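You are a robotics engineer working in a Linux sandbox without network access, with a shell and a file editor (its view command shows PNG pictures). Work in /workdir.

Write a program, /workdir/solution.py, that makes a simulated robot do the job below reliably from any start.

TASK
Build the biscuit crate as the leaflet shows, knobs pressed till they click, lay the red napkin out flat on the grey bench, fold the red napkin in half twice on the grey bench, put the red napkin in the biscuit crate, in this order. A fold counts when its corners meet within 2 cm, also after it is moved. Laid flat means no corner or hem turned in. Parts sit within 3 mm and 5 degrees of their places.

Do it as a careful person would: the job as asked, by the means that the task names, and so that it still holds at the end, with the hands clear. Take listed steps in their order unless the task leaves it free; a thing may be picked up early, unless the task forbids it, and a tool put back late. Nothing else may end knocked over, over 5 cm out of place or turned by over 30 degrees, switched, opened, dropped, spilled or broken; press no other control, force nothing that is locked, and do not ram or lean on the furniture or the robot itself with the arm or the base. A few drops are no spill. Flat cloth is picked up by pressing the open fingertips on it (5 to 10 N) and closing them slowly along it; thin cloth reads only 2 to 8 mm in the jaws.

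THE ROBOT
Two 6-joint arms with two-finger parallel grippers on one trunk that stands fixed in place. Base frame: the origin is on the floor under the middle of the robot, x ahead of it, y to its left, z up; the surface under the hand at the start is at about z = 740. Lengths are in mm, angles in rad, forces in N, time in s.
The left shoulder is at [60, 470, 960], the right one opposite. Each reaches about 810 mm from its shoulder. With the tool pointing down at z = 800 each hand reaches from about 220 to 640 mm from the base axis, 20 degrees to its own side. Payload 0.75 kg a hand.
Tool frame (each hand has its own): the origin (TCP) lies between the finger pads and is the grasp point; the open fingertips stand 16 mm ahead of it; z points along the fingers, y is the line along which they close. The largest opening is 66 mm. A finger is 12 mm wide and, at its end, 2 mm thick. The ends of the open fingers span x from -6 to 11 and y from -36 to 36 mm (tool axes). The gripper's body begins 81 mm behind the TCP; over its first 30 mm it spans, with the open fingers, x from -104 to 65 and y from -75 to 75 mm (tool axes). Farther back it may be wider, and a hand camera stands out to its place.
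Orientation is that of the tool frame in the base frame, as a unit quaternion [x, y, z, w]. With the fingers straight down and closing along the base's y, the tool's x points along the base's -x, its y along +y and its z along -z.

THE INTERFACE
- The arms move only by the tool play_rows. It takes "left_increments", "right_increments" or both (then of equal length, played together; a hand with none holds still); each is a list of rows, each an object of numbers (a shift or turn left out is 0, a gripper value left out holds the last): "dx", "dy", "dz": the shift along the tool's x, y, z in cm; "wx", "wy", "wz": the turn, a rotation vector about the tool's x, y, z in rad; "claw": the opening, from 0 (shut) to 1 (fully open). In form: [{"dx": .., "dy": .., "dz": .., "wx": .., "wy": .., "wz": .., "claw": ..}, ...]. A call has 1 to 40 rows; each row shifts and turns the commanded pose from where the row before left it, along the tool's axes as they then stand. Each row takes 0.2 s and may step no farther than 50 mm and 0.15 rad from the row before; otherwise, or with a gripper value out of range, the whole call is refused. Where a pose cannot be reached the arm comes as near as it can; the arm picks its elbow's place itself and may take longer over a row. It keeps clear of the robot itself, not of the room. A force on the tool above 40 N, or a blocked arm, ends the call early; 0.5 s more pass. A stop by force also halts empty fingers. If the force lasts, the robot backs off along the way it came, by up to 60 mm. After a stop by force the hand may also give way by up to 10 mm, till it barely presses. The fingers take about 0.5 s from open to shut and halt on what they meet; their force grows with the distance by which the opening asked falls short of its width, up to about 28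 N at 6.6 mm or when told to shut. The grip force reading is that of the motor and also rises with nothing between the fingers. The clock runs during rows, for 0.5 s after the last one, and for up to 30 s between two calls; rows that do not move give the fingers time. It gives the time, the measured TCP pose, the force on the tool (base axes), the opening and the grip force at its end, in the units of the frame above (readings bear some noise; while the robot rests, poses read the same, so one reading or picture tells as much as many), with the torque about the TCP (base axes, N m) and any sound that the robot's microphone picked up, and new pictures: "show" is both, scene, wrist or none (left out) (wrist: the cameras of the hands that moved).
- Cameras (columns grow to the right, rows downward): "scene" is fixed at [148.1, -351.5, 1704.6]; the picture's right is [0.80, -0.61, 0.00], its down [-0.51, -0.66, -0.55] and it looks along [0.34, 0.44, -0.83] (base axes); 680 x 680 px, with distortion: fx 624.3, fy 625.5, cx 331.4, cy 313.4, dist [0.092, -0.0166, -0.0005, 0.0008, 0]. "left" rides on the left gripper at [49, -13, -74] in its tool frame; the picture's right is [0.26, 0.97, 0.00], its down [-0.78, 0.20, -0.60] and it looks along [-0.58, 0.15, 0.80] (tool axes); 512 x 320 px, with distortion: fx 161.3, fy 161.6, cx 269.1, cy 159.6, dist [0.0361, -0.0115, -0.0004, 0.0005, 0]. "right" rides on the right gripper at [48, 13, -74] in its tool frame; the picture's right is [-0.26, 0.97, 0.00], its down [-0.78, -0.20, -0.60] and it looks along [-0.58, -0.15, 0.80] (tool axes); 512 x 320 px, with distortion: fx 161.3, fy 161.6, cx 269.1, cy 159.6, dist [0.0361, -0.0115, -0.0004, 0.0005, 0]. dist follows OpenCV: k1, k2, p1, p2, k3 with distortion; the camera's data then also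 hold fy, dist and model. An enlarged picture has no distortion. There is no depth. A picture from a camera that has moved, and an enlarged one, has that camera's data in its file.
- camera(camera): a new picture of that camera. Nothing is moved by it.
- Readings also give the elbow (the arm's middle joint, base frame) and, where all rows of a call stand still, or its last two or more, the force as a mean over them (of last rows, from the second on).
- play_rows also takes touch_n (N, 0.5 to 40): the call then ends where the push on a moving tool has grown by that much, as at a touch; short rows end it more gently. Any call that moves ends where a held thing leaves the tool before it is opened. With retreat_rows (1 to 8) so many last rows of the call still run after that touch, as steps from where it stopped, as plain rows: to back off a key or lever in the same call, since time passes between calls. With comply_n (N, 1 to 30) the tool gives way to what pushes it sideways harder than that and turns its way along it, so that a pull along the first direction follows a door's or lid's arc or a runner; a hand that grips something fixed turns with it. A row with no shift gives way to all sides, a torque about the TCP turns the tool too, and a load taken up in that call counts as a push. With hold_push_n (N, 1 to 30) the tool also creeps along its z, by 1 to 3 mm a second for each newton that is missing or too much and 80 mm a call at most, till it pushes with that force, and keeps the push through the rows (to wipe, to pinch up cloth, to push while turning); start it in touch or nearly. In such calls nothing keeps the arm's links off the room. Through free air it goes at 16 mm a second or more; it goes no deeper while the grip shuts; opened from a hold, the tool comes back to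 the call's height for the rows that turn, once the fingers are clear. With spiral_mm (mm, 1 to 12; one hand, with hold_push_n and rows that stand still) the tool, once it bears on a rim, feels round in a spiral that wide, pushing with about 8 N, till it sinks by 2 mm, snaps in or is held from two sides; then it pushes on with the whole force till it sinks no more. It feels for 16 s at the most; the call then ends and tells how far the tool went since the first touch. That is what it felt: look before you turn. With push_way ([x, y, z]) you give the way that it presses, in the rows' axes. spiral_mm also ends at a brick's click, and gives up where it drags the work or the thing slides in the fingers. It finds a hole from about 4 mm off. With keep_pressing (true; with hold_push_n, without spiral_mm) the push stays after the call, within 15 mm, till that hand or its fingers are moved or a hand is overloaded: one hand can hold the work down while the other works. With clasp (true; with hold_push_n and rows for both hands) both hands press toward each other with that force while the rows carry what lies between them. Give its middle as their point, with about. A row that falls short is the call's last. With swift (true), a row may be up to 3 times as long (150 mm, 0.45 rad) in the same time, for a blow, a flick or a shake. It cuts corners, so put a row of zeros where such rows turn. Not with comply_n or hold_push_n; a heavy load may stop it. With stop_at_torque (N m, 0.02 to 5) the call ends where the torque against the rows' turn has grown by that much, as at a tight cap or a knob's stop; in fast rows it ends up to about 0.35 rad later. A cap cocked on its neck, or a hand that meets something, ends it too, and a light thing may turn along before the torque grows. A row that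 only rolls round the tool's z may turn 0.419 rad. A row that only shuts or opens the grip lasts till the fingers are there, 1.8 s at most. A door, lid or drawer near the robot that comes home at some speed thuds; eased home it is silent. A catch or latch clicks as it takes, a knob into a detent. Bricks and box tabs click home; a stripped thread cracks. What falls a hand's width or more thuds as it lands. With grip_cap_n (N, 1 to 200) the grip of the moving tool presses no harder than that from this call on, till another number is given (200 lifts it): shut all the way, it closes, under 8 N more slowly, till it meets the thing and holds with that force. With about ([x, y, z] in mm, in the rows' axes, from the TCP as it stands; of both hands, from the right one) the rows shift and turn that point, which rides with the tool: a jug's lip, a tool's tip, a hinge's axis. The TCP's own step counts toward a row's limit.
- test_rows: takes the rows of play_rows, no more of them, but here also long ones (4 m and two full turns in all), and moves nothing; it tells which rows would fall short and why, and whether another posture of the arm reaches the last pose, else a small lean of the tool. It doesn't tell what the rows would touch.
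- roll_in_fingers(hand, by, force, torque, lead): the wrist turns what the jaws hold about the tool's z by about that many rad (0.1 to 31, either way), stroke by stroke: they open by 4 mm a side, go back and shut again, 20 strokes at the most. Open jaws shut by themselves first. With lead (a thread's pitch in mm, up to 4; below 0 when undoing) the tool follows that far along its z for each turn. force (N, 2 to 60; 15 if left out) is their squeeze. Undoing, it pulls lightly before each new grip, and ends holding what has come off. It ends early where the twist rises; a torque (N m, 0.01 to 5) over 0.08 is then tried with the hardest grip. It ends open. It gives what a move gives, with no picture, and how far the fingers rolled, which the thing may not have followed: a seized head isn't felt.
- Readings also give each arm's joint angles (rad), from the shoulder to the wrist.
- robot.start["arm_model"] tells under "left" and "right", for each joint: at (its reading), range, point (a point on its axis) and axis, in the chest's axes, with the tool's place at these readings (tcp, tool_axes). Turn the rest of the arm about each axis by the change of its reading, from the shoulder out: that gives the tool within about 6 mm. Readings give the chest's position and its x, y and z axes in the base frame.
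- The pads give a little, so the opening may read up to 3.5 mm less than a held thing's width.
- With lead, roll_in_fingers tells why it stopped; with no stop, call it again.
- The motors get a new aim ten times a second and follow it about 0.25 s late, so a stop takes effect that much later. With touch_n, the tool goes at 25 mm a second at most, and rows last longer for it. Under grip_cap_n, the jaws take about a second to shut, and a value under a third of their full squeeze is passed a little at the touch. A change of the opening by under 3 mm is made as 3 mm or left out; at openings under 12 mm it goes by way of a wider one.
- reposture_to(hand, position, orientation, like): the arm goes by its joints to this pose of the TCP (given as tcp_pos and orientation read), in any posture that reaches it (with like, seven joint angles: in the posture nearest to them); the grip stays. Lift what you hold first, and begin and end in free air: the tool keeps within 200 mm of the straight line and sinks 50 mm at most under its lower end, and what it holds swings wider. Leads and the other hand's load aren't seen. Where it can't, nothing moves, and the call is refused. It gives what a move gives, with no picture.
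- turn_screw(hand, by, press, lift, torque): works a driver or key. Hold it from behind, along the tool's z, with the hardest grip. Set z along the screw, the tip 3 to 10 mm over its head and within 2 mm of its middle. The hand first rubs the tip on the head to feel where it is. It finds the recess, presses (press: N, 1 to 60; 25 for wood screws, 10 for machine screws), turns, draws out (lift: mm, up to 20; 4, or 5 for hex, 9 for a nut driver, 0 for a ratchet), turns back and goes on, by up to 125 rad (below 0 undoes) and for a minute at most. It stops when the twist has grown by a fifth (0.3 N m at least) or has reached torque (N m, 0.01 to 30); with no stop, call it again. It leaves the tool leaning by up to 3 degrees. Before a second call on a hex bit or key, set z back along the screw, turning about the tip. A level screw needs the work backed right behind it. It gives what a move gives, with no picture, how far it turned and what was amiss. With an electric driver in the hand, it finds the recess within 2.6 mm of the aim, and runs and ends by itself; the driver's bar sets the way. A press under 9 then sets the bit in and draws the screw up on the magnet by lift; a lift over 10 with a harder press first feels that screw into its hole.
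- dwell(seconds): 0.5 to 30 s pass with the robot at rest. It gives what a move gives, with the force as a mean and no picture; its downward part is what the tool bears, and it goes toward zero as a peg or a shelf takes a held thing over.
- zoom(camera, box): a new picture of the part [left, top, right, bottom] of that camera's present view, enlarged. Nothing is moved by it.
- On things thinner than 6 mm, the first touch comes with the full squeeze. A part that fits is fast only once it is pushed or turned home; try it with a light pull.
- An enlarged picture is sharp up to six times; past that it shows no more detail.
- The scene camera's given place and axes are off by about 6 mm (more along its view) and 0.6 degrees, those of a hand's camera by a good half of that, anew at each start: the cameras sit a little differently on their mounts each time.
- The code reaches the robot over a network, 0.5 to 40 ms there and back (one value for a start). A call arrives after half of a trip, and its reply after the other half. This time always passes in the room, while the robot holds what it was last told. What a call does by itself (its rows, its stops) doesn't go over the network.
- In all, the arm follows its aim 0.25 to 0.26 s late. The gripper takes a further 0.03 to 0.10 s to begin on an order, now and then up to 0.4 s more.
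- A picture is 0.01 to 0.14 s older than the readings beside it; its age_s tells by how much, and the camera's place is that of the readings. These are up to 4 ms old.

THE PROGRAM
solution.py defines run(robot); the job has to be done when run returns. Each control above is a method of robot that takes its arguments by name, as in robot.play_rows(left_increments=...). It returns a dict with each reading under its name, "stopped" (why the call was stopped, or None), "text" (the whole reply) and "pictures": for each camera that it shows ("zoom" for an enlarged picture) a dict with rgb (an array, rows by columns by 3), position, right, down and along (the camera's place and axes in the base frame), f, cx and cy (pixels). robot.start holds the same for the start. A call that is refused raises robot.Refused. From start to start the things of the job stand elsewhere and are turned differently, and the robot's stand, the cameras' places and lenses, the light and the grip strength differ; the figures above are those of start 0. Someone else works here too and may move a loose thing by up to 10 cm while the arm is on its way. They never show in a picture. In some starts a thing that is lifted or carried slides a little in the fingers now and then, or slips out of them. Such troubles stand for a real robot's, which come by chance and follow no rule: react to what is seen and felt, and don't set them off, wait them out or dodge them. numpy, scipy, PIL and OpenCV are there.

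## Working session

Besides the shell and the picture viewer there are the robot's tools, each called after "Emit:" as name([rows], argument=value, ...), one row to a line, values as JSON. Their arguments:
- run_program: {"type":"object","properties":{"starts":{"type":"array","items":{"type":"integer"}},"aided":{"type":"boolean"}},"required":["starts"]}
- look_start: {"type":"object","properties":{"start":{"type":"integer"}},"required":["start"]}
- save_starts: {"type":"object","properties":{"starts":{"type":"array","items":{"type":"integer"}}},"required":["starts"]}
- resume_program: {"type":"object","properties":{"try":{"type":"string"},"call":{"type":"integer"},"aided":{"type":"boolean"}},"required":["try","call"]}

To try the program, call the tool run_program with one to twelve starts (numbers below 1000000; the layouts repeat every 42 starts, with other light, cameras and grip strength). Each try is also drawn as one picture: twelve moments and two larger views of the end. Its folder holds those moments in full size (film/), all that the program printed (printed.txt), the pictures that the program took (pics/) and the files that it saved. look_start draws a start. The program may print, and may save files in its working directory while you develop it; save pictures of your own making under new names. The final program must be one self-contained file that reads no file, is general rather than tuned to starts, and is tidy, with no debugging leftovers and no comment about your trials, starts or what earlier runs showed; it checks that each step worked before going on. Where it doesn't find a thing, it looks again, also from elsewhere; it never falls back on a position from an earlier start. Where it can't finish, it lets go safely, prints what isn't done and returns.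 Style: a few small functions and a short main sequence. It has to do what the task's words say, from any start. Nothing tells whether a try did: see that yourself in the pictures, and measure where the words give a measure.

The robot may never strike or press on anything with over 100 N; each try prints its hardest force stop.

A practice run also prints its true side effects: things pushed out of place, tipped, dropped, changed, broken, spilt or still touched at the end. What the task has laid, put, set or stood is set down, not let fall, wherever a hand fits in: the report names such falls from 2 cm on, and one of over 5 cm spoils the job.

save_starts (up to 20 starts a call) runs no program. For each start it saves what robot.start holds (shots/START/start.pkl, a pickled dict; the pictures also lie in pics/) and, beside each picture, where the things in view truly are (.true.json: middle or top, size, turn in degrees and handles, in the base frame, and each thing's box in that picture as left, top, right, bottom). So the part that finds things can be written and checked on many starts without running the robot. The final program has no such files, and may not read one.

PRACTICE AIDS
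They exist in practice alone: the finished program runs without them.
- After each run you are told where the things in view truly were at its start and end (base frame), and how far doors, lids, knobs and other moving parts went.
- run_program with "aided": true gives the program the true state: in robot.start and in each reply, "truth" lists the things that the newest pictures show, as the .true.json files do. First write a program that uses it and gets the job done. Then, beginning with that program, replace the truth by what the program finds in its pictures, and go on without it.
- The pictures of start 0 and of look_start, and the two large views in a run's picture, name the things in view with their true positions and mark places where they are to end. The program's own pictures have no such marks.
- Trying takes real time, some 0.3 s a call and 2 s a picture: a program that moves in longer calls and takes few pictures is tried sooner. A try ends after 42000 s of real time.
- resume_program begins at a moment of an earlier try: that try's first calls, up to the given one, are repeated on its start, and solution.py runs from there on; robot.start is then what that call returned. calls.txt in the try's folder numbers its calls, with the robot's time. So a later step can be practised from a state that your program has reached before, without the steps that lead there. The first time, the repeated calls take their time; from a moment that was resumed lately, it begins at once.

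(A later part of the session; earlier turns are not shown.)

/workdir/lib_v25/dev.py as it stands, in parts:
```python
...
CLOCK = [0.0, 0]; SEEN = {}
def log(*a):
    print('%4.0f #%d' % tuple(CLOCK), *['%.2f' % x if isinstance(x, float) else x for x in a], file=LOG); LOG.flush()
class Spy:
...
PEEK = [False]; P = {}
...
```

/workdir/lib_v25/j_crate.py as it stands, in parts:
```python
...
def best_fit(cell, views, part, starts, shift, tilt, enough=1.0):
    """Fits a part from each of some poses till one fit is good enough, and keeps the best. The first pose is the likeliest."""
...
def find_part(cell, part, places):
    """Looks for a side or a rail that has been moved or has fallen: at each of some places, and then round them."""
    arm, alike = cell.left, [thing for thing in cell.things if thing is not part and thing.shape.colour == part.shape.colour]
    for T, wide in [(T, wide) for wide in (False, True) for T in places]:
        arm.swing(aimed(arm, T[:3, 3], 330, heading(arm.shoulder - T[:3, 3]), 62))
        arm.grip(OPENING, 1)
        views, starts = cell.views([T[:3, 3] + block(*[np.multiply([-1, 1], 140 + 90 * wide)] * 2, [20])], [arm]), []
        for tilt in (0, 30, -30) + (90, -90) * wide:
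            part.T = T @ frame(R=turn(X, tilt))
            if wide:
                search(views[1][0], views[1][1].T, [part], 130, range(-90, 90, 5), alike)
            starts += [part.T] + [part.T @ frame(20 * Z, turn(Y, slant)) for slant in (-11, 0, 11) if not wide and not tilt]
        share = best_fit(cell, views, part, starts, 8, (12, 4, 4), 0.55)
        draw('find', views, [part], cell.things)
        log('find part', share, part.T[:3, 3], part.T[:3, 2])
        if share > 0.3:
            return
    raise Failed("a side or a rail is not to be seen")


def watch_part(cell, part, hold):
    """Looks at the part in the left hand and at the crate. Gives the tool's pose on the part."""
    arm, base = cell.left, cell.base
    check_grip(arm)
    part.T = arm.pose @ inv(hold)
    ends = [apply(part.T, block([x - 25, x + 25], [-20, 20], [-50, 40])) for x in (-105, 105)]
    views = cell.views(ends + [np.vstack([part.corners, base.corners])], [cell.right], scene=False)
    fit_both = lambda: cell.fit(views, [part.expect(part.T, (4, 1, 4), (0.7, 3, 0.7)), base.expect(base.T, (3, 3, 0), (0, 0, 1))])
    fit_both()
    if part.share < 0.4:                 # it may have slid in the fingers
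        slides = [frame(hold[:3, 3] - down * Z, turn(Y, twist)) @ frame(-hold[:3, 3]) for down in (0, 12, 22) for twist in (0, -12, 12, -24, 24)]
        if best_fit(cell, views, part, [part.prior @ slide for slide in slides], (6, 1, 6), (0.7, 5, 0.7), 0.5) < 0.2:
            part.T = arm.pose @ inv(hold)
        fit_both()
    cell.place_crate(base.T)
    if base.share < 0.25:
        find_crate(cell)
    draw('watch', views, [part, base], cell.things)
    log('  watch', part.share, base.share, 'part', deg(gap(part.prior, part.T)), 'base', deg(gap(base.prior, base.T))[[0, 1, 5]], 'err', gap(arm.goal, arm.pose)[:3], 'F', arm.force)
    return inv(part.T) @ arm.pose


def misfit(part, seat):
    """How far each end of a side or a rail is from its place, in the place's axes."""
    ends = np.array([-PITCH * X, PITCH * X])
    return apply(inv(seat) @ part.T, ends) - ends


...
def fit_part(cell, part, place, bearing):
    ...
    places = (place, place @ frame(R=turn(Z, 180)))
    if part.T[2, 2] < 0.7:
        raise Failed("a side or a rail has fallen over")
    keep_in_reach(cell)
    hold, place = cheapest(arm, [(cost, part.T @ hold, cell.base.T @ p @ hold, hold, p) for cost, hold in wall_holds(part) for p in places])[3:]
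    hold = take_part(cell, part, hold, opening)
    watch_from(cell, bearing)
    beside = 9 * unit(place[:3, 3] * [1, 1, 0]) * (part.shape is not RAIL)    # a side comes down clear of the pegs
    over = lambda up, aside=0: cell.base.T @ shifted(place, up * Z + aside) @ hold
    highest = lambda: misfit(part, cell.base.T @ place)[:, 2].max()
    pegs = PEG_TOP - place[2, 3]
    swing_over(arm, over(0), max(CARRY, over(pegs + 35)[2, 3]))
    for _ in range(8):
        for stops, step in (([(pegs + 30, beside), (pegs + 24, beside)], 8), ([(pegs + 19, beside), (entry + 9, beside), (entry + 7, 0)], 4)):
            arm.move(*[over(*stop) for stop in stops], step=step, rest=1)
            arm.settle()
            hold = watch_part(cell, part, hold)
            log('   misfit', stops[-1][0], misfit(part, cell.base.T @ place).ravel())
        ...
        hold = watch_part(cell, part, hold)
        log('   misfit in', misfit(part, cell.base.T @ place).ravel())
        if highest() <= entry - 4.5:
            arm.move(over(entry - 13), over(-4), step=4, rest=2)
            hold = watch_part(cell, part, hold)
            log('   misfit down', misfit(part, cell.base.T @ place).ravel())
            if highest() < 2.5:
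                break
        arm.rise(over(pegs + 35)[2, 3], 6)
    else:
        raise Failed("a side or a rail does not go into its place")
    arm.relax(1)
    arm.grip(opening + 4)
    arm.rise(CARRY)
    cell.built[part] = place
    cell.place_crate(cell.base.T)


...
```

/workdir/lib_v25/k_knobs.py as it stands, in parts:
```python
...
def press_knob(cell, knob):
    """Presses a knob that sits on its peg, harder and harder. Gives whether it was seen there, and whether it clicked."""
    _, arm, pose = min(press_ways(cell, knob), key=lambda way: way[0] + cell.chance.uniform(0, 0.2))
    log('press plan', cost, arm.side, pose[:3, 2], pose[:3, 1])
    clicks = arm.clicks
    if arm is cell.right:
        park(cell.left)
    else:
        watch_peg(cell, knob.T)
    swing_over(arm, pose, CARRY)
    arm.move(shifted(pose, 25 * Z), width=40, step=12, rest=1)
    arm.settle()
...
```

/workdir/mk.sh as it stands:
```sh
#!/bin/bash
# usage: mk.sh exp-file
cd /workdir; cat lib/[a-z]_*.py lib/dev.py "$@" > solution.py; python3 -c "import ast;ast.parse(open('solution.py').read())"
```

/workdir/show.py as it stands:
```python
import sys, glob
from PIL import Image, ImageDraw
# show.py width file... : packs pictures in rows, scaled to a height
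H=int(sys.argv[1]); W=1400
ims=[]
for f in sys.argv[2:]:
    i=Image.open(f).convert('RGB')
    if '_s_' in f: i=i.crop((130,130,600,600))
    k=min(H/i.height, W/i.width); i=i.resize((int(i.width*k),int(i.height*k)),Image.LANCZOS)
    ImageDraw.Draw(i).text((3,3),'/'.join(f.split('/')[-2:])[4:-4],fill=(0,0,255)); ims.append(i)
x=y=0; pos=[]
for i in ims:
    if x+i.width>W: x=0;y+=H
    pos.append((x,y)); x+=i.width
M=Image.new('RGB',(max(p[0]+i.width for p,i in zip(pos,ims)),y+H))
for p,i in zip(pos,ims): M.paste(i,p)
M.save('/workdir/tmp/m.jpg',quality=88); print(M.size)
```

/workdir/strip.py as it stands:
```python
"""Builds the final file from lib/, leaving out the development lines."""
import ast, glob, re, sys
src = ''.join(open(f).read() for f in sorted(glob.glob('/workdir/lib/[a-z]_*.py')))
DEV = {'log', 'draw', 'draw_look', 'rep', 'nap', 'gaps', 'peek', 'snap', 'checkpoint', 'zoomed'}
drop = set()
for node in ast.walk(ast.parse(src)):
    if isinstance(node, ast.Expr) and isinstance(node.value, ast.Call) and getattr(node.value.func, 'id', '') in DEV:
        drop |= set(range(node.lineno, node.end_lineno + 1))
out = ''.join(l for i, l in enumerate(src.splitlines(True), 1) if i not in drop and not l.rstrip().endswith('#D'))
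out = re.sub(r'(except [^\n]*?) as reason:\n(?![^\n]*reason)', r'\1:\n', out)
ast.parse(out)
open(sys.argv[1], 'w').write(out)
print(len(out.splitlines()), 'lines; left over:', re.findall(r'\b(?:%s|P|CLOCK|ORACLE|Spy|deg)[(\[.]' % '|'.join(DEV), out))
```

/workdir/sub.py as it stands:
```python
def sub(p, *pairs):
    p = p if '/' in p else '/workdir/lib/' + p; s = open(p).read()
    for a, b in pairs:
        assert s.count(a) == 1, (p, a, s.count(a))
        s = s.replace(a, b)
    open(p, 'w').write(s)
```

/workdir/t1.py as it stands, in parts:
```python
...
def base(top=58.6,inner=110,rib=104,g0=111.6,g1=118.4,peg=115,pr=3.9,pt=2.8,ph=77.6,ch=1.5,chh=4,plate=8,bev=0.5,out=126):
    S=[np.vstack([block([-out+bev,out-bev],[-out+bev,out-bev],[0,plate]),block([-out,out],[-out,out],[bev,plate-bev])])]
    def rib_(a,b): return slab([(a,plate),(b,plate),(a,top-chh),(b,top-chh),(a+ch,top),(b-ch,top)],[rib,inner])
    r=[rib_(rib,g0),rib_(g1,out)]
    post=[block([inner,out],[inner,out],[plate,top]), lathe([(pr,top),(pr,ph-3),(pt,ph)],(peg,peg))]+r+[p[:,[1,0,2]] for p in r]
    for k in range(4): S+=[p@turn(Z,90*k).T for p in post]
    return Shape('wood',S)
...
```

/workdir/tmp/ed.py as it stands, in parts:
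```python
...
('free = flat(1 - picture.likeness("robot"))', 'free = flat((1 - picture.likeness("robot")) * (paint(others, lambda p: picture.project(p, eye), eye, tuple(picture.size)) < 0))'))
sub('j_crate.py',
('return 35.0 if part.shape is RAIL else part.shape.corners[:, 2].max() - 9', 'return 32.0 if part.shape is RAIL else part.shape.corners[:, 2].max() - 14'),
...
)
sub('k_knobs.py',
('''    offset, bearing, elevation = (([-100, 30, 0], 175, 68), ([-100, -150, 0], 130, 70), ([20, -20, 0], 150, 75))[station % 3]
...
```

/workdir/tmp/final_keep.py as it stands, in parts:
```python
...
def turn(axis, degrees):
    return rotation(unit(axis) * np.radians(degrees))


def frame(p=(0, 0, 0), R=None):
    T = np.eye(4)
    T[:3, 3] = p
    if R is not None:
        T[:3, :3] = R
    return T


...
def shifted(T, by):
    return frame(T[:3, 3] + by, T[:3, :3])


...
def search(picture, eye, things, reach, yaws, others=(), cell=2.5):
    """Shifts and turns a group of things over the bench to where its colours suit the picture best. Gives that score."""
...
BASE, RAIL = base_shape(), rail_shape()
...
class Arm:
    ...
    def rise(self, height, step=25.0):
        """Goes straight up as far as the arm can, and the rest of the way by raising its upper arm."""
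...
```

View /workdir/runs/174_start145/v0193_watch.jpg

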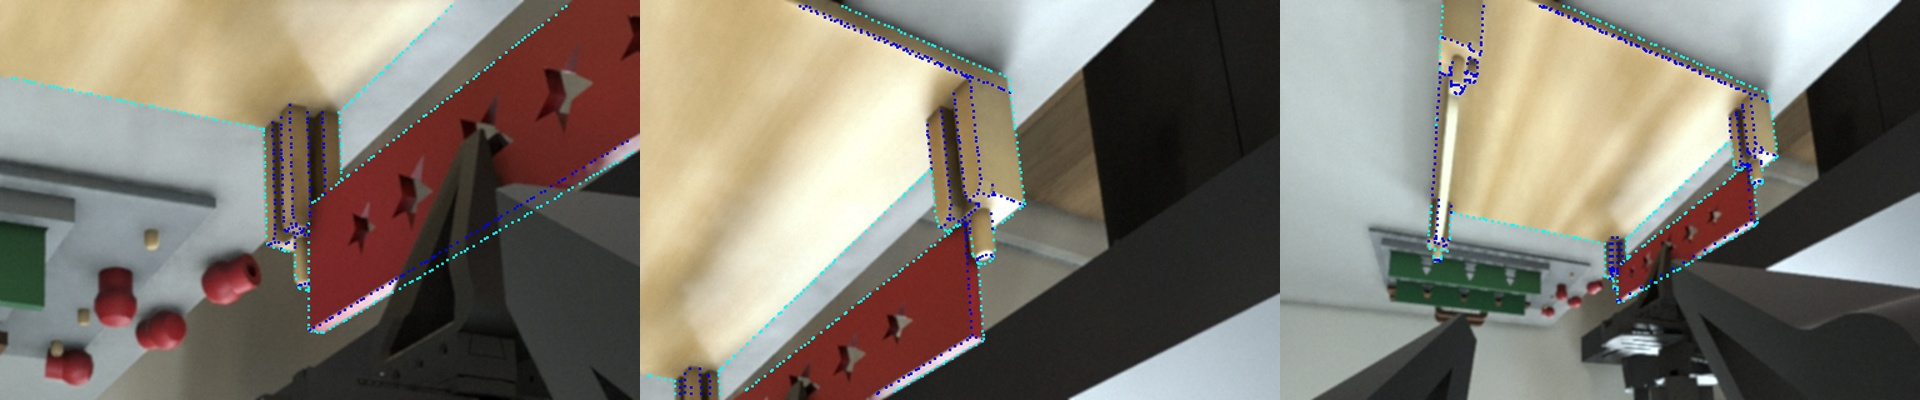

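View /workdir/tmp/m.jpg

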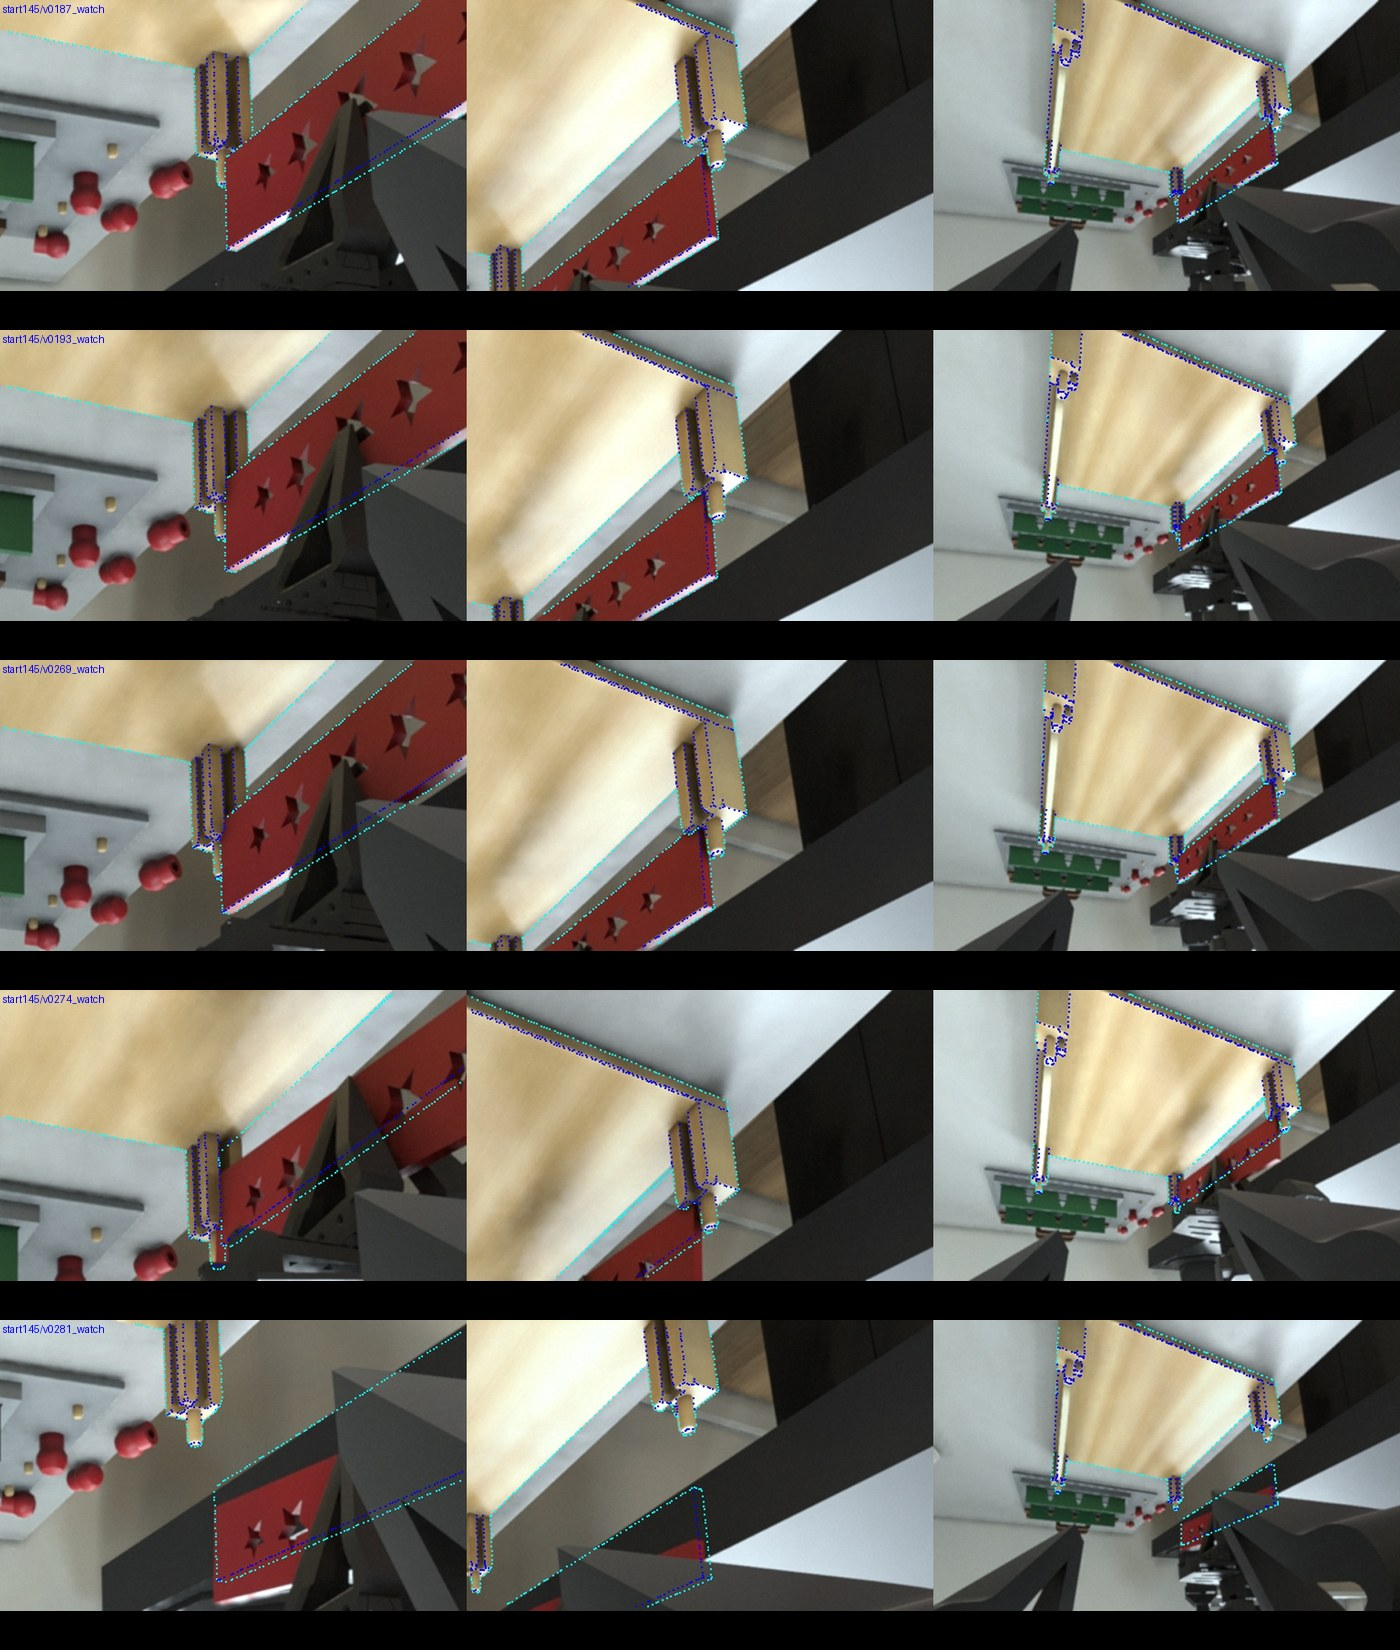

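```bash
cd /workdir && grep -n "PITCH\b.*=\|POST_TOP.*=\|PEG_TOP.*=\|FLOOR.*=" lib/*.py | head; sed -n 1,70p lib/f_parts.py; for d in runs/174_start*; do echo $d $(grep -c "misfit in" $d/log.txt); done
```

```text
lib/dev.py:119:    F = cell.base.T @ frame(FLOOR * Z, turn(Z, 45)); arm = cell.right
lib/f_parts.py:5:FLOOR, POST_TOP, PEG_TOP, PITCH = 8.0, 58.6, 77.6, 115.0     # heights over the bench; grooves and pegs lie at +-PITCH


# ---------------------------------------------------------------- the parts of the crate

FLOOR, POST_TOP, PEG_TOP, PITCH = 8.0, 58.6, 77.6, 115.0     # heights over the bench; grooves and pegs lie at +-PITCH


def base_shape():
    plate = np.vstack([block([-125.5, 125.5], [-125.5, 125.5], [0, FLOOR]), block([-126, 126], [-126, 126], [0.5, 7.5])])
    ribs = [slab([(a, FLOOR), (b, FLOOR), (a, POST_TOP - 4), (b, POST_TOP - 4), (a + 1.5, POST_TOP), (b - 1.5, POST_TOP)],
                 [104, 110]) for a, b in ((104, 111.6), (118.4, 126))]
    post = [block([110, 126], [110, 126], [FLOOR, POST_TOP]), *ribs, *(rib[:, [1, 0, 2]] for rib in ribs),
            lathe([(3.9, POST_TOP), (3.9, PEG_TOP - 3), (2.8, PEG_TOP)], (PITCH, PITCH))]
    return Shape("wood", [plate] + [solid @ turn(Z, 90 * k).T for k in range(4) for solid in post])


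def side_shape(colour):
    arch = slab([(90 * np.cos(a), 50 + 22 * np.sin(a)) for a in np.linspace(0, np.pi, 25)], [-3, 3])
    return Shape(colour, [block([-109, 109], [-3, 3], [0, 50])] + [arch] * (colour == "cream"))


def rail_shape():
    leg = [(46.8, 8), (37.3, 8), (37.3, 32)] + [(35.5 + 11.3 * np.cos(a), 30.7 + 11.3 * np.sin(a)) for a in np.linspace(0, np.pi / 2, 5)]
    solids = [block([-126, 126], [-11, 11], [0, 8]), block([-37.5, 37.5], [-6, 6], [32, 42])]
    return Shape("brown", solids + [slab([(s * x, z) for x, z in leg], [-6, 6]) for s in (1, -1)],
                 holes=[(np.array([s * PITCH, 0, 8]), 4.35) for s in (1, -1)])


BASE, RAIL = base_shape(), rail_shape()
RED, CREAM, GREEN = map(side_shape, ("red", "cream", "green"))
KNOB = Shape("red", [lathe([(8.8, 0), (8.8, 10.7)]), lathe([(8.8, 10.7), (11, 15.4), (11, 20), (7.8, 26), (3, 28)])])
BULB = np.array([0, 0, 17.7])            # the middle of a knob's head
RACK = Shape("grey", [block([-121, 121], [-68, 68], [0, 11.5])])
BOARD = Shape("grey", [block([-185, 135], [-75, 150], [-8, 0]), block([-100, 100], [75, 150], [0, 12])]
              + [lathe([(3, 0), (3, 8)], (-165, 37.5 + y), 8) for y in (-80, -27, 27, 80)], spacing=50)
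runs/174_start138 7
runs/174_start139 9
runs/174_start140 9
runs/174_start141 6
runs/174_start142 6
runs/174_start143 7
runs/174_start144 6
runs/174_start145 8
runs/174_start146 6
runs/174_start147 7
runs/174_start148 6
runs/174_start149 8
```

```bash
cd /workdir && cat > tmp/st.py <<'E'
import glob,re,numpy as np,collections
rows=[]
for f in sorted(glob.glob('runs/*/log.txt'), key=lambda f:int(f.split('/')[1].split('_')[0])):
    n=int(f.split('/')[1].split('_')[0])
    if n<60: continue
    part=None;seq=[]
    for l in list(open(f))+['== part end']:
        if '== part' in l:
            if part and seq: rows.append((f.split('/')[1],part,seq))
            part=l.split('== part')[1].strip();seq=[]
        m=re.search(r'misfit (in|down) \[(.*)\]',l)
        if m: seq.append((m.group(1),np.array(m.group(2).split(),float)))
print(len(rows))
ok=[]
for r,p,s in rows:
    if p.startswith('brown'): continue
    ins=[x for x in s if x[0]=='in']
    for a,b in zip(s,s[1:]):
        if a[0]=='in' and b[0]=='down': ok.append((max(a[1][[2,5]]),abs(a[1][2]-a[1][5]),max(b[1][[2,5]]),r,p))
    if len(ins)>1: print(r,p,' | '.join(f"{k[0]} x{v[0]:.1f} y{v[1]:.1f},{v[4]:.1f} z{v[2]:.0f},{v[5]:.0f}" for k,v in s))
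print(len(ok))
for o in sorted(ok,key=lambda o:-o[1])[:14]: print(o)
print('bad downs');  [print(o) for o in ok if o[2]>2.5]
print(collections.Counter(len([x for x in s if x[0]=='in']) for r,p,s in rows if p.startswith('brown')))
E
python3 tmp/st.py; for d in runs/173_*; do echo $d $(tail -1 $d/calls.txt); done; grep -n "has_time" lib/[a-z]_*.py; cat lib/p_main.py
```

```text
595
093_start13 green 0 -1 i x-1.1 y3.2,1.7 z56,50 | d x-7.6 y5.8,6.2 z51,7 | i x-1.3 y0.0,0.8 z48,35 | d x-0.3 y-0.3,0.5 z-0,1
093_start9 green 0 1 i x-0.0 y0.2,0.8 z43,40 | d x3.2 y-0.4,0.1 z10,14 | i x-0.7 y0.7,0.5 z42,40 | d x2.7 y-0.3,-0.3 z10,12 | i x0.7 y0.7,0.7 z41,40 | d x1.1 y-0.7,-0.6 z0,1
101_start2 cream 1 0 i x2.1 y0.4,-1.6 z36,49 | i x-0.5 y-0.3,0.1 z39,39 | d x-0.2 y0.2,0.5 z0,0
101_start22 red -1 0 i x1.1 y0.1,0.6 z40,41 | d x9.0 y0.0,1.3 z-5,3 | i x-0.0 y-0.1,0.1 z41,40 | d x-3.1 y1.1,0.0 z1,0
158_start53 cream 1 0 i x-3.0 y-1.2,0.2 z46,41 | d x14.5 y-10.3,-8.1 z-5,33 | i x-0.4 y0.1,0.7 z39,36 | d x10.6 y-8.6,-7.5 z-9,34 | i x1.0 y-0.4,0.3 z42,38 | d x-5.3 y-6.3,-5.9 z12,26 | i x1.7 y-0.3,-0.5 z45,44 | d x9.8 y-4.1,-1.0 z28,33
158_start83 red -1 0 i x-0.1 y-1.1,0.6 z32,48 | i x0.1 y-0.9,1.1 z34,49 | i x4.3 y-1.0,0.7 z22,64 | i x-0.2 y-1.0,-0.4 z34,46 | d x3.9 y0.1,-1.9 z-0,-3
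158_start83 green 0 1 i x3.5 y-0.4,-3.2 z34,51 | i x1.3 y0.7,0.7 z41,44 | d x1.0 y0.3,1.0 z0,-0
158_start47 red -1 0 i x1.7 y0.0,2.9 z35,50 | i x-0.1 y0.1,-0.4 z40,40 | d x-0.4 y1.2,0.1 z-5,-6
158_start47 green 0 1 i x2.5 y-0.3,0.8 z36,49 | i x1.3 y-0.8,-0.6 z38,46 | d x1.0 y-0.4,0.1 z0,-0
167_start47 green 0 -1 i x-2.2 y-3.4,-0.6 z51,37 | i x-0.9 y0.7,0.1 z45,44 | d x-0.4 y0.2,-0.2 z0,-0
167_start45 cream 1 0 i x-2.0 y0.5,-0.1 z49,42 | i x-0.1 y0.1,-0.1 z44,43 | d x-1.6 y0.8,0.0 z2,1
167_start83 red -1 0 i x-2.1 y2.3,0.8 z50,48 | i x-0.8 y-0.6,-0.6 z41,45 | d x-2.0 y-1.0,-1.9 z-1,-2
167_start93 cream 1 0 i x-0.2 y-1.8,-1.8 z47,45 | i x0.5 y-0.7,-1.0 z44,44 | d x0.4 y-1.7,-0.9 z-1,-0
167_start93 green 0 1 i x-0.2 y-2.1,0.7 z51,35 | i x1.0 y0.0,0.3 z42,43 | d x0.9 y0.2,0.3 z-0,-0
167_start104 green 0 -1 i x-1.8 y-1.6,-0.2 z48,43 | i x0.9 y-0.6,-1.2 z39,42 | d x-0.2 y0.7,0.2 z0,-0
168_start122 red -1 0 i x0.8 y0.2,0.7 z37,47 | i x0.6 y-0.2,-1.0 z42,43 | d x0.4 y-0.4,-0.0 z-0,-0
168_start107 cream 1 0 i x-1.9 y0.8,-0.4 z48,46 | i x-0.5 y0.4,0.4 z44,43 | d x4.0 y1.2,-0.2 z-4,-5
168_start107 red -1 0 i x0.6 y-0.4,-0.3 z40,47 | i x1.0 y-0.1,0.0 z42,45 | d x1.6 y0.1,0.2 z-0,0
174_start149 cream 1 0 i x-1.8 y1.4,0.3 z47,45 | i x-1.3 y0.7,-0.1 z47,45 | i x-2.2 y0.8,0.2 z45,43 | d x-1.1 y0.5,-0.2 z2,0
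174_start140 red -1 0 i x-0.1 y-0.1,-0.5 z42,47 | i x0.1 y-0.1,0.1 z40,45 | d x-0.0 y-0.1,-0.4 z-0,-1
174_start147 green 0 1 i x-0.2 y-1.0,0.0 z47,39 | i x1.0 y0.5,0.1 z41,43 | d x1.0 y-0.2,0.6 z0,-0
174_start138 green 0 -1 i x-0.2 y1.3,1.2 z46,47 | i x0.1 y-0.0,-0.6 z44,44 | d x-0.5 y0.4,0.6 z0,0
174_start145 red -1 0 i x0.8 y-1.2,-0.8 z39,49 | i x0.1 y-0.2,0.3 z44,47 | i x0.9 y-0.8,0.8 z40,48 | i x0.6 y-0.6,0.4 z39,48 | i x-1.5 y-0.8,-0.7 z40,45 | d x5.8 y0.7,-0.4 z12,18 | i x-2.1 y-0.5,-0.7 z39,38 | d x0.6 y0.8,0.6 z10,13 | i x0.2 y0.6,0.9 z43,44
408
(np.float64(47.4), np.float64(15.5), np.float64(0.3), '096_start1', 'green 0 -1')
(np.float64(49.9), np.float64(15.399999999999999), np.float64(0.4), '096_start35', 'green 0 1')
(np.float64(48.5), np.float64(13.600000000000001), np.float64(-0.9), '093_start13', 'red -1 0')
(np.float64(48.1), np.float64(13.0), np.float64(0.7), '093_start13', 'green 0 -1')
(np.float64(48.0), np.float64(12.700000000000003), np.float64(0.3), '165_start50', 'green 0 1')
(np.float64(48.2), np.float64(12.5), np.float64(-0.0), '093_start9', 'red -1 0')
(np.float64(47.7), np.float64(12.300000000000004), np.float64(-0.8), '096_start3', 'red -1 0')
(np.float64(46.3), np.float64(12.199999999999996), np.float64(-0.2), '158_start83', 'red -1 0')
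(np.float64(48.1), np.float64(12.0), np.float64(-0.4), '101_start13', 'red -1 0')
(np.float64(47.9), np.float64(11.899999999999999), np.float64(-0.3), '096_start17', 'red -1 0')
(np.float64(47.7), np.float64(11.800000000000004), np.float64(-0.2), '101_start9', 'red -1 0')
(np.float64(47.2), np.float64(11.800000000000004), np.float64(-6.0), '166_start96', 'red -1 0')
(np.float64(47.2), np.float64(11.600000000000001), np.float64(-0.1), '096_start9', 'red -1 0')
(np.float64(48.5), np.float64(11.299999999999997), np.float64(2.2), '166_start87', 'cream 1 0')
bad downs
(np.float64(55.8), np.float64(5.799999999999997), np.float64(50.7), '093_start13', 'green 0 -1')
(np.float64(42.9), np.float64(3.0), np.float64(13.6), '093_start9', 'green 0 1')
(np.float64(41.5), np.float64(1.2000000000000028), np.float64(11.9), '093_start9', 'green 0 1')
(np.float64(40.7), np.float64(0.20000000000000284), np.float64(3.1), '101_start22', 'red -1 0')
(np.float64(45.6), np.float64(4.899999999999999), np.float64(33.3), '158_start53', 'cream 1 0')
(np.float64(39.0), np.float64(3.5), np.float64(34.4), '158_start53', 'cream 1 0')
(np.float64(42.5), np.float64(4.700000000000003), np.float64(26.5), '158_start53', 'cream 1 0')
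(np.float64(44.8), np.float64(1.1999999999999957), np.float64(32.7), '158_start53', 'cream 1 0')
(np.float64(45.3), np.float64(4.899999999999999), np.float64(18.2), '174_start145', 'red -1 0')
(np.float64(39.3), np.float64(1.0), np.float64(13.3), '174_start145', 'red -1 0')
Counter({1: 185, 2: 5, 3: 2, 4: 1})
runs/173_start126 1864 3157.4 s reposture_to
runs/173_start127 4189 7948.0 s reposture_to
runs/173_start128 1643 2811.0 s reposture_to
runs/173_start129 4164 7629.5 s play_rows
runs/173_start130 1089 1689.2 s reposture_to
runs/173_start131 1038 1619.6 s reposture_to
runs/173_start132 1521 2658.2 s reposture_to
runs/173_start133 1146 1682.7 s reposture_to
runs/173_start134 1101 1715.2 s reposture_to
runs/173_start135 1590 2613.2 s reposture_to
runs/173_start136 1691 2954.3 s reposture_to
runs/173_start137 3581 6875.8 s reposture_to
lib/h_cell.py:28:    def has_time(self, overtime=0.0):
lib/n_flat.py:228:    while cell.has_time(400):
lib/p_main.py:34:            if attempt == tries - 1 or not cell.has_time():


# ---------------------------------------------------------------- the job

def free_hands(cell):
    """Sets down whatever the hands hold, and takes them clear."""
    room_over = relief(cell.things)
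    for arm in cell.arms:
        for elsewhere in (False, True):
            with contextlib.suppress(Failed, cell.robot.Refused):
                if 1 < arm.width < 27 and arm.squeeze > 0.25:
                    if elsewhere:
                        arm.swing(frame([400, 330 * side_of(arm), CARRY + 25], pointing_down()))
                    spare = room_over(apply(arm.goal, hand_points(arm.width))) - 26
                    glide({arm: [at_height(arm, stance_of(arm)[2] - BENCH - max(spare, 0))]}, 10)
                break
        with contextlib.suppress(Failed, cell.robot.Refused):
            any(arm.play([arm.goal] * 3, max(arm.width, 36), grip_cap_n=200) for _ in range(2))
            back_off([arm], 170)
    for arm in cell.arms:
        with contextlib.suppress(Failed, cell.robot.Refused):
            park(arm)


def persist(cell, step, tries, undo=None):
    """Does a step. After a failure it frees the hands, undoes what is in the way, and begins the step anew."""
    for attempt in range(tries):
        try:
            if attempt and undo:
                undo(cell)
            return step(cell)
        except (Failed, cell.robot.Refused) as reason:
            log('RETRY', step.__name__, reason)
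            if attempt == tries - 1 or not cell.has_time():
                raise
            free_hands(cell)


def build_crate(cell):
    parts = survey(cell)
    for arm in cell.arms:
        calibrate(cell, arm)
        park(arm)
    persist(cell, put_aside, 3)
    move_crate(cell, cell.left, CRATE_AT, 9)
    if len(cell.right.sightings) < 4:    # the base stood too far from that arm
        watch_from(cell, 100)
        find_crate(cell)
        park(cell.left)
        calibrate(cell, cell.right)
    build_walls(cell, parts)
    checkpoint(cell, 'walls')
    persist(cell, fit_knobs, 3)


def make_room(cell):
    """Moves the crate from between the hands to the right."""
    put_aside(cell)
    if cell.base.T[1, 3] > CRATE_AT[1, 3]:
        keep_in_reach(cell)
    move_crate(cell, cell.right, CRATE_ASIDE, 13)


def stow_napkin(cell):
    fold_once(cell)
    checkpoint(cell, 'once')
    fold_again(cell)
    press_fold(cell)
    checkpoint(cell, 'twice')
    put_in(cell)
    tidy_in_crate(cell)


def run(robot):
    robot = Spy(robot) #D
    cell = Cell(robot)
    try:
        build_crate(cell)
        checkpoint(cell, 'built')
        persist(cell, make_room, 3)
        checkpoint(cell, 'room')
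        persist(cell, stow_napkin, 60, start_over)
        log('DONE')
    except (Failed, robot.Refused) as reason:
        print(f"Not done: {reason}.")
        log('FAILED', reason)
    free_hands(cell)
```

```bash
cd /workdir && R=runs/174_start145; python3 show.py 330 $R/v0298_watch.jpg $R/v0317_watch.jpg $R/v0334_find.jpg $R/v0338_take.jpg $R/film/11_443s.png; grep TRUTH $R/log.txt | tail -5
```

```text
(1400, 1320)
 119 #122    TRUTH crate base [403.  72. 779.]
 162 #157    TRUTH cream arched side [518.  68. 786.]
 178 #171    TRUTH red star side [475. 371. 798.]
```

View /workdir/tmp/m.jpg

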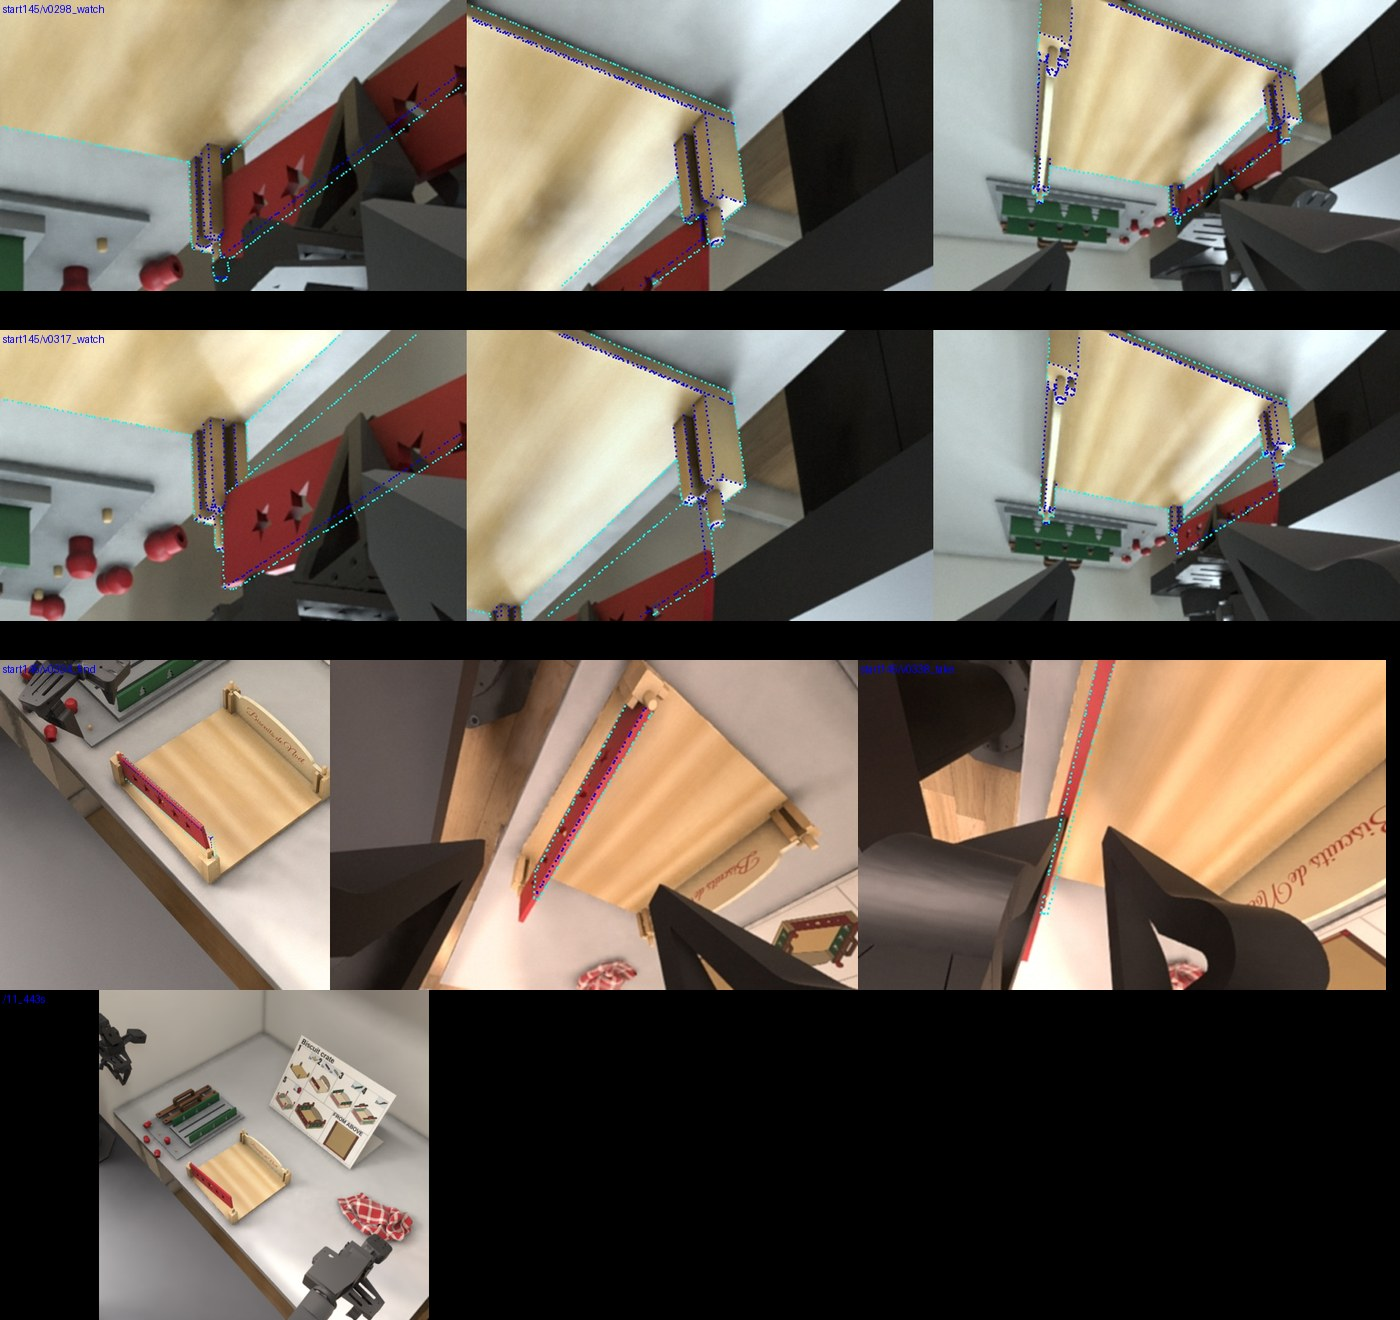

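```bash
cd /workdir && cat > tmp/e.py <<'E'
from sub import sub
sub('j_crate.py',
("share = best_fit(cell, views, part, starts, 8, (12, 4, 4), 0.55)", "share = best_fit(cell, views, part, starts, 8, (12, 4, 4))"),
("""        slides = [frame(hold[:3, 3] - down * Z, turn(Y, twist)) @ frame(-hold[:3, 3]) for down in (0, 12, 22) for twist in (0, -12, 12, -24, 24)]
""","""        slides = [frame(hold[:3, 3] - down * Z, turn(Y, twist)) @ frame(-hold[:3, 3])
                  for down in (0, 12, -12, 22, -22) for twist in (0, -12, 12, -24, 24)]
"""),
("""    over = lambda up, aside=0: cell.base.T @ shifted(place, up * Z + aside) @ hold
""","""    along = 0.0
    over = lambda up, aside=0: cell.base.T @ shifted(place, up * Z + aside + along * place[:3, 0]) @ hold
"""),
("""        arm.rise(over(pegs + 35)[2, 3], 6)
""","""        slant = np.diff(misfit(part, cell.base.T @ place)[:, 2])[0]
        if part.shape is not RAIL and abs(slant) > 4:        # aim away from the post on which the high end rests
            along = np.clip(along - 1.2 * np.sign(slant), -2.4, 2.4)
        arm.rise(over(pegs + 35)[2, 3], 6)
"""))
sub('k_knobs.py', ("log('press plan', cost, arm.side,", "log('press plan', arm.side,"))
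E
PYTHONPATH=. python3 tmp/e.py; grep -n "class Spy" -A45 lib/dev.py; cat tmp/chk.py | head -30
```

```text
9:class Spy:
10-    def __init__(s, robot): s.r = robot; s.start = robot.start; s.Refused = robot.Refused
11-    def __getattr__(s, n):
12-        f = getattr(s.r, n)
13-        def g(**k):
14-            CLOCK[1] += 1
15-            r = f(**k)
16-            if 'clock' in r: CLOCK[0] = r['clock']
17-            if P.get('jaws') and 'left_width' in r: log('      jaws', n, {a: b for a, b in k.items() if 'incr' not in a and n == 'play_rows'}, [np.round([row['claw'] * 66 for row in v if 'claw' in row][-2:], 1).tolist() for a, v in k.items() if 'incr' in a], r['left_width'], r['left_grasp_force'], '|', r['right_width'], r['right_grasp_force'])
18-            for name in {t['name'] for t in r.get('truth', [])}:
19-                for c in [np.array(t['centre']) for t in r['truth'] if t['name'] == name and 'centre' in t and 'napkin' not in name]:
20-                    old = SEEN.setdefault(name, [])
21-                    if all(np.linalg.norm(c - o) > 12 for o in old):
22-                        old.append(c)
23-                        if c[2] < 800 and CLOCK[1] > 8: log('   TRUTH', name, c)
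24-            if r.get('stopped'): log('   STOP', n, r['stopped'][:150])
25-            for l in r.get('text', '').split('\n'):
26-                if 'out of reach' in l: log('   SHORT', l[:200])
27-            for l in r.get('text', '').split('\n'):
28-                if 'sound' in l or 'hear' in l: log('   SOUND', l[:150])
29-            return r
30-        return g
31-def rep(a, tag=''):
32-    g = gap(a.goal, a.pose)
33-    log(tag, a.side[0], 'p', a.pose[:3, 3], 'err', g[:3], np.degrees(g[3:]), 'F', a.force, 'w', a.width)
34-def truths(robot, cam='scene'):
35-    return robot.camera(camera=cam).get('truth', [])
36-def truth(robot, name, cam='scene'):
37-    return [t for t in truths(robot, cam) if t['name'] == name]
38-def true_frame(t,z=740,dyaw=90):
39-    return frame([*t['centre'][:2],z],turn(Z,t['yaw']+dyaw))
40-def deg(g): return np.r_[g[:3], np.degrees(g[3:])]
41-def draw(name, views, things, others=()):
42-    ims=[]
43-    for pic, eye in views:
44-        im = pic.rgb.copy()
45-        for t in things:
46-            pts,px,n,free=visible_edges(t,list(things)+[o for o in others if o not in things],pic,eye.T,False)
47-            for p,f in zip(px,free):
48-                x,y=p.astype(int); im[y:y+2,x:x+2]=(0,255,255) if f else (0,0,255)
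49-        k=400/im.shape[0]
50-        ims.append(cv2.resize(im,None,fx=k,fy=k,interpolation=cv2.INTER_AREA if k<1 else cv2.INTER_CUBIC))
51-    cv2.imwrite('v%04d_%s.jpg' % (CLOCK[1], name), np.hstack(ims)[..., ::-1])
52-def checkpoint(cell, name):
53-    import copy
54-    r = cell.robot
import ast,builtins,symtable,re
src=open('/workdir/solution.py').read(); top=symtable.symtable(src,'s','exec')
G={s.get_name() for s in top.get_symbols() if s.is_assigned() or s.is_imported() or s.is_namespace()}
def walk(t):
    used=set()
    for c in t.get_children(): used|=walk(c)
    for s in t.get_symbols():
        n=s.get_name()
        if s.is_referenced(): used.add(n)
        if s.is_global() and n not in G and not hasattr(builtins,n): print('UNDEFINED',t.get_name(),n)
    if t.get_type()=='function':
        for s in t.get_symbols():
            if s.is_local() and s.get_name() not in used and s.get_name() not in ('_','.0','self'): print('unused',t.get_name(),s.get_name())
    return used
walk(top)
for n in G|set(re.findall(r'def (\w+)',src))|set(re.findall(r'self\.(\w+)',src)):
    if len(re.findall(r'\b%s\b'%n,src))<2 and n!='run': print('never used',n)
print(max(map(len,src.splitlines())))
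```

```bash
cd /workdir && cp tmp/final_keep.py tmp/final_v25.py && python3 strip.py tmp/final_keep.py && cp tmp/final_keep.py solution.py && python3 tmp/chk.py | grep -v ^unused; diff tmp/final_v25.py tmp/final_keep.py; cp -r lib lib_v26
cat > exp/cap.py <<'E'


PEEK[0] = False
import time as _time
_BEGUN = _time.time()
_plain = Spy.__getattr__
def _capped(s, n):
    gone = _time.time() - _BEGUN
    if gone > 4750 or (CLOCK[0] > 2150 and gone < 1.2 * CLOCK[0]) or CLOCK[0] > 2900:
        log('CUT', gone)
        raise RuntimeError('practice try cut off at its time cap')
    return _plain(s, n)
Spy.__getattr__ = _capped
E
./mk.sh exp/cap.py; python3 tmp/chk.py | grep UNDEFINED; grep -n "except\|suppress" lib/*.py | cut -c1-140
```

```text
2586 lines; left over: ['log(', 'log(']
152
1090c1090
<         share = best_fit(cell, views, part, starts, 8, (12, 4, 4), 0.55)
---
>         share = best_fit(cell, views, part, starts, 8, (12, 4, 4))
1106c1106,1107
<         slides = [frame(hold[:3, 3] - down * Z, turn(Y, twist)) @ frame(-hold[:3, 3]) for down in (0, 12, 22) for twist in (0, -12, 12, -24, 24)]
---
>         slides = [frame(hold[:3, 3] - down * Z, turn(Y, twist)) @ frame(-hold[:3, 3])
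>                   for down in (0, 12, -12, 22, -22) for twist in (0, -12, 12, -24, 24)]
1141c1142,1143
<     over = lambda up, aside=0: cell.base.T @ shifted(place, up * Z + aside) @ hold
---
>     along = 0.0
>     over = lambda up, aside=0: cell.base.T @ shifted(place, up * Z + aside + along * place[:3, 0]) @ hold
1157a1160,1162
>         slant = np.diff(misfit(part, cell.base.T @ place)[:, 2])[0]
>         if part.shape is not RAIL and abs(slant) > 4:        # aim away from the post on which the high end rests
>             along = np.clip(along - 1.2 * np.sign(slant), -2.4, 2.4)
lib/base0.py:3:np.set_printoptions(precision=1,suppress=True,linewidth=200)
lib/dev.py:4:np.set_printoptions(precision=1, suppress=True, linewidth=200)
lib/g_arm.py:274:        except self.robot.Refused as reason:
lib/k_knobs.py:328:    with contextlib.suppress(Failed):
lib/p_main.py:10:            with contextlib.suppress(Failed, cell.robot.Refused):
lib/p_main.py:17:        with contextlib.suppress(Failed, cell.robot.Refused):
lib/p_main.py:21:        with contextlib.suppress(Failed, cell.robot.Refused):
lib/p_main.py:32:        except (Failed, cell.robot.Refused) as reason:
lib/p_main.py:84:    except (Failed, robot.Refused) as reason:
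```

```bash
cd /workdir && grep -n "log(" tmp/final_keep.py | cut -c1-150; sed -i 's/gone > 4750/gone > 5250/; s/CLOCK\[0\] > 2150/CLOCK[0] > 2280/; s/> 2900/> 3600/' exp/cap.py && ./mk.sh exp/cap.py && tail -12 solution.py; python3 tmp/chk.py | grep UNDEFINED; python3 -c "import solution"
```

```text
100:        logs = np.log(self.smooth / np.float32(white) + 4)
1262:    for _, place in sorted(spots, key=lambda spot: abs(np.log(spot[0] / 480))):

PEEK[0] = False
import time as _time
_BEGUN = _time.time()
_plain = Spy.__getattr__
def _capped(s, n):
    gone = _time.time() - _BEGUN
    if gone > 5250 or (CLOCK[0] > 2280 and gone < 1.2 * CLOCK[0]) or CLOCK[0] > 3600:
        log('CUT', gone)
        raise RuntimeError('practice try cut off at its time cap')
    return _plain(s, n)
Spy.__getattr__ = _capped
```

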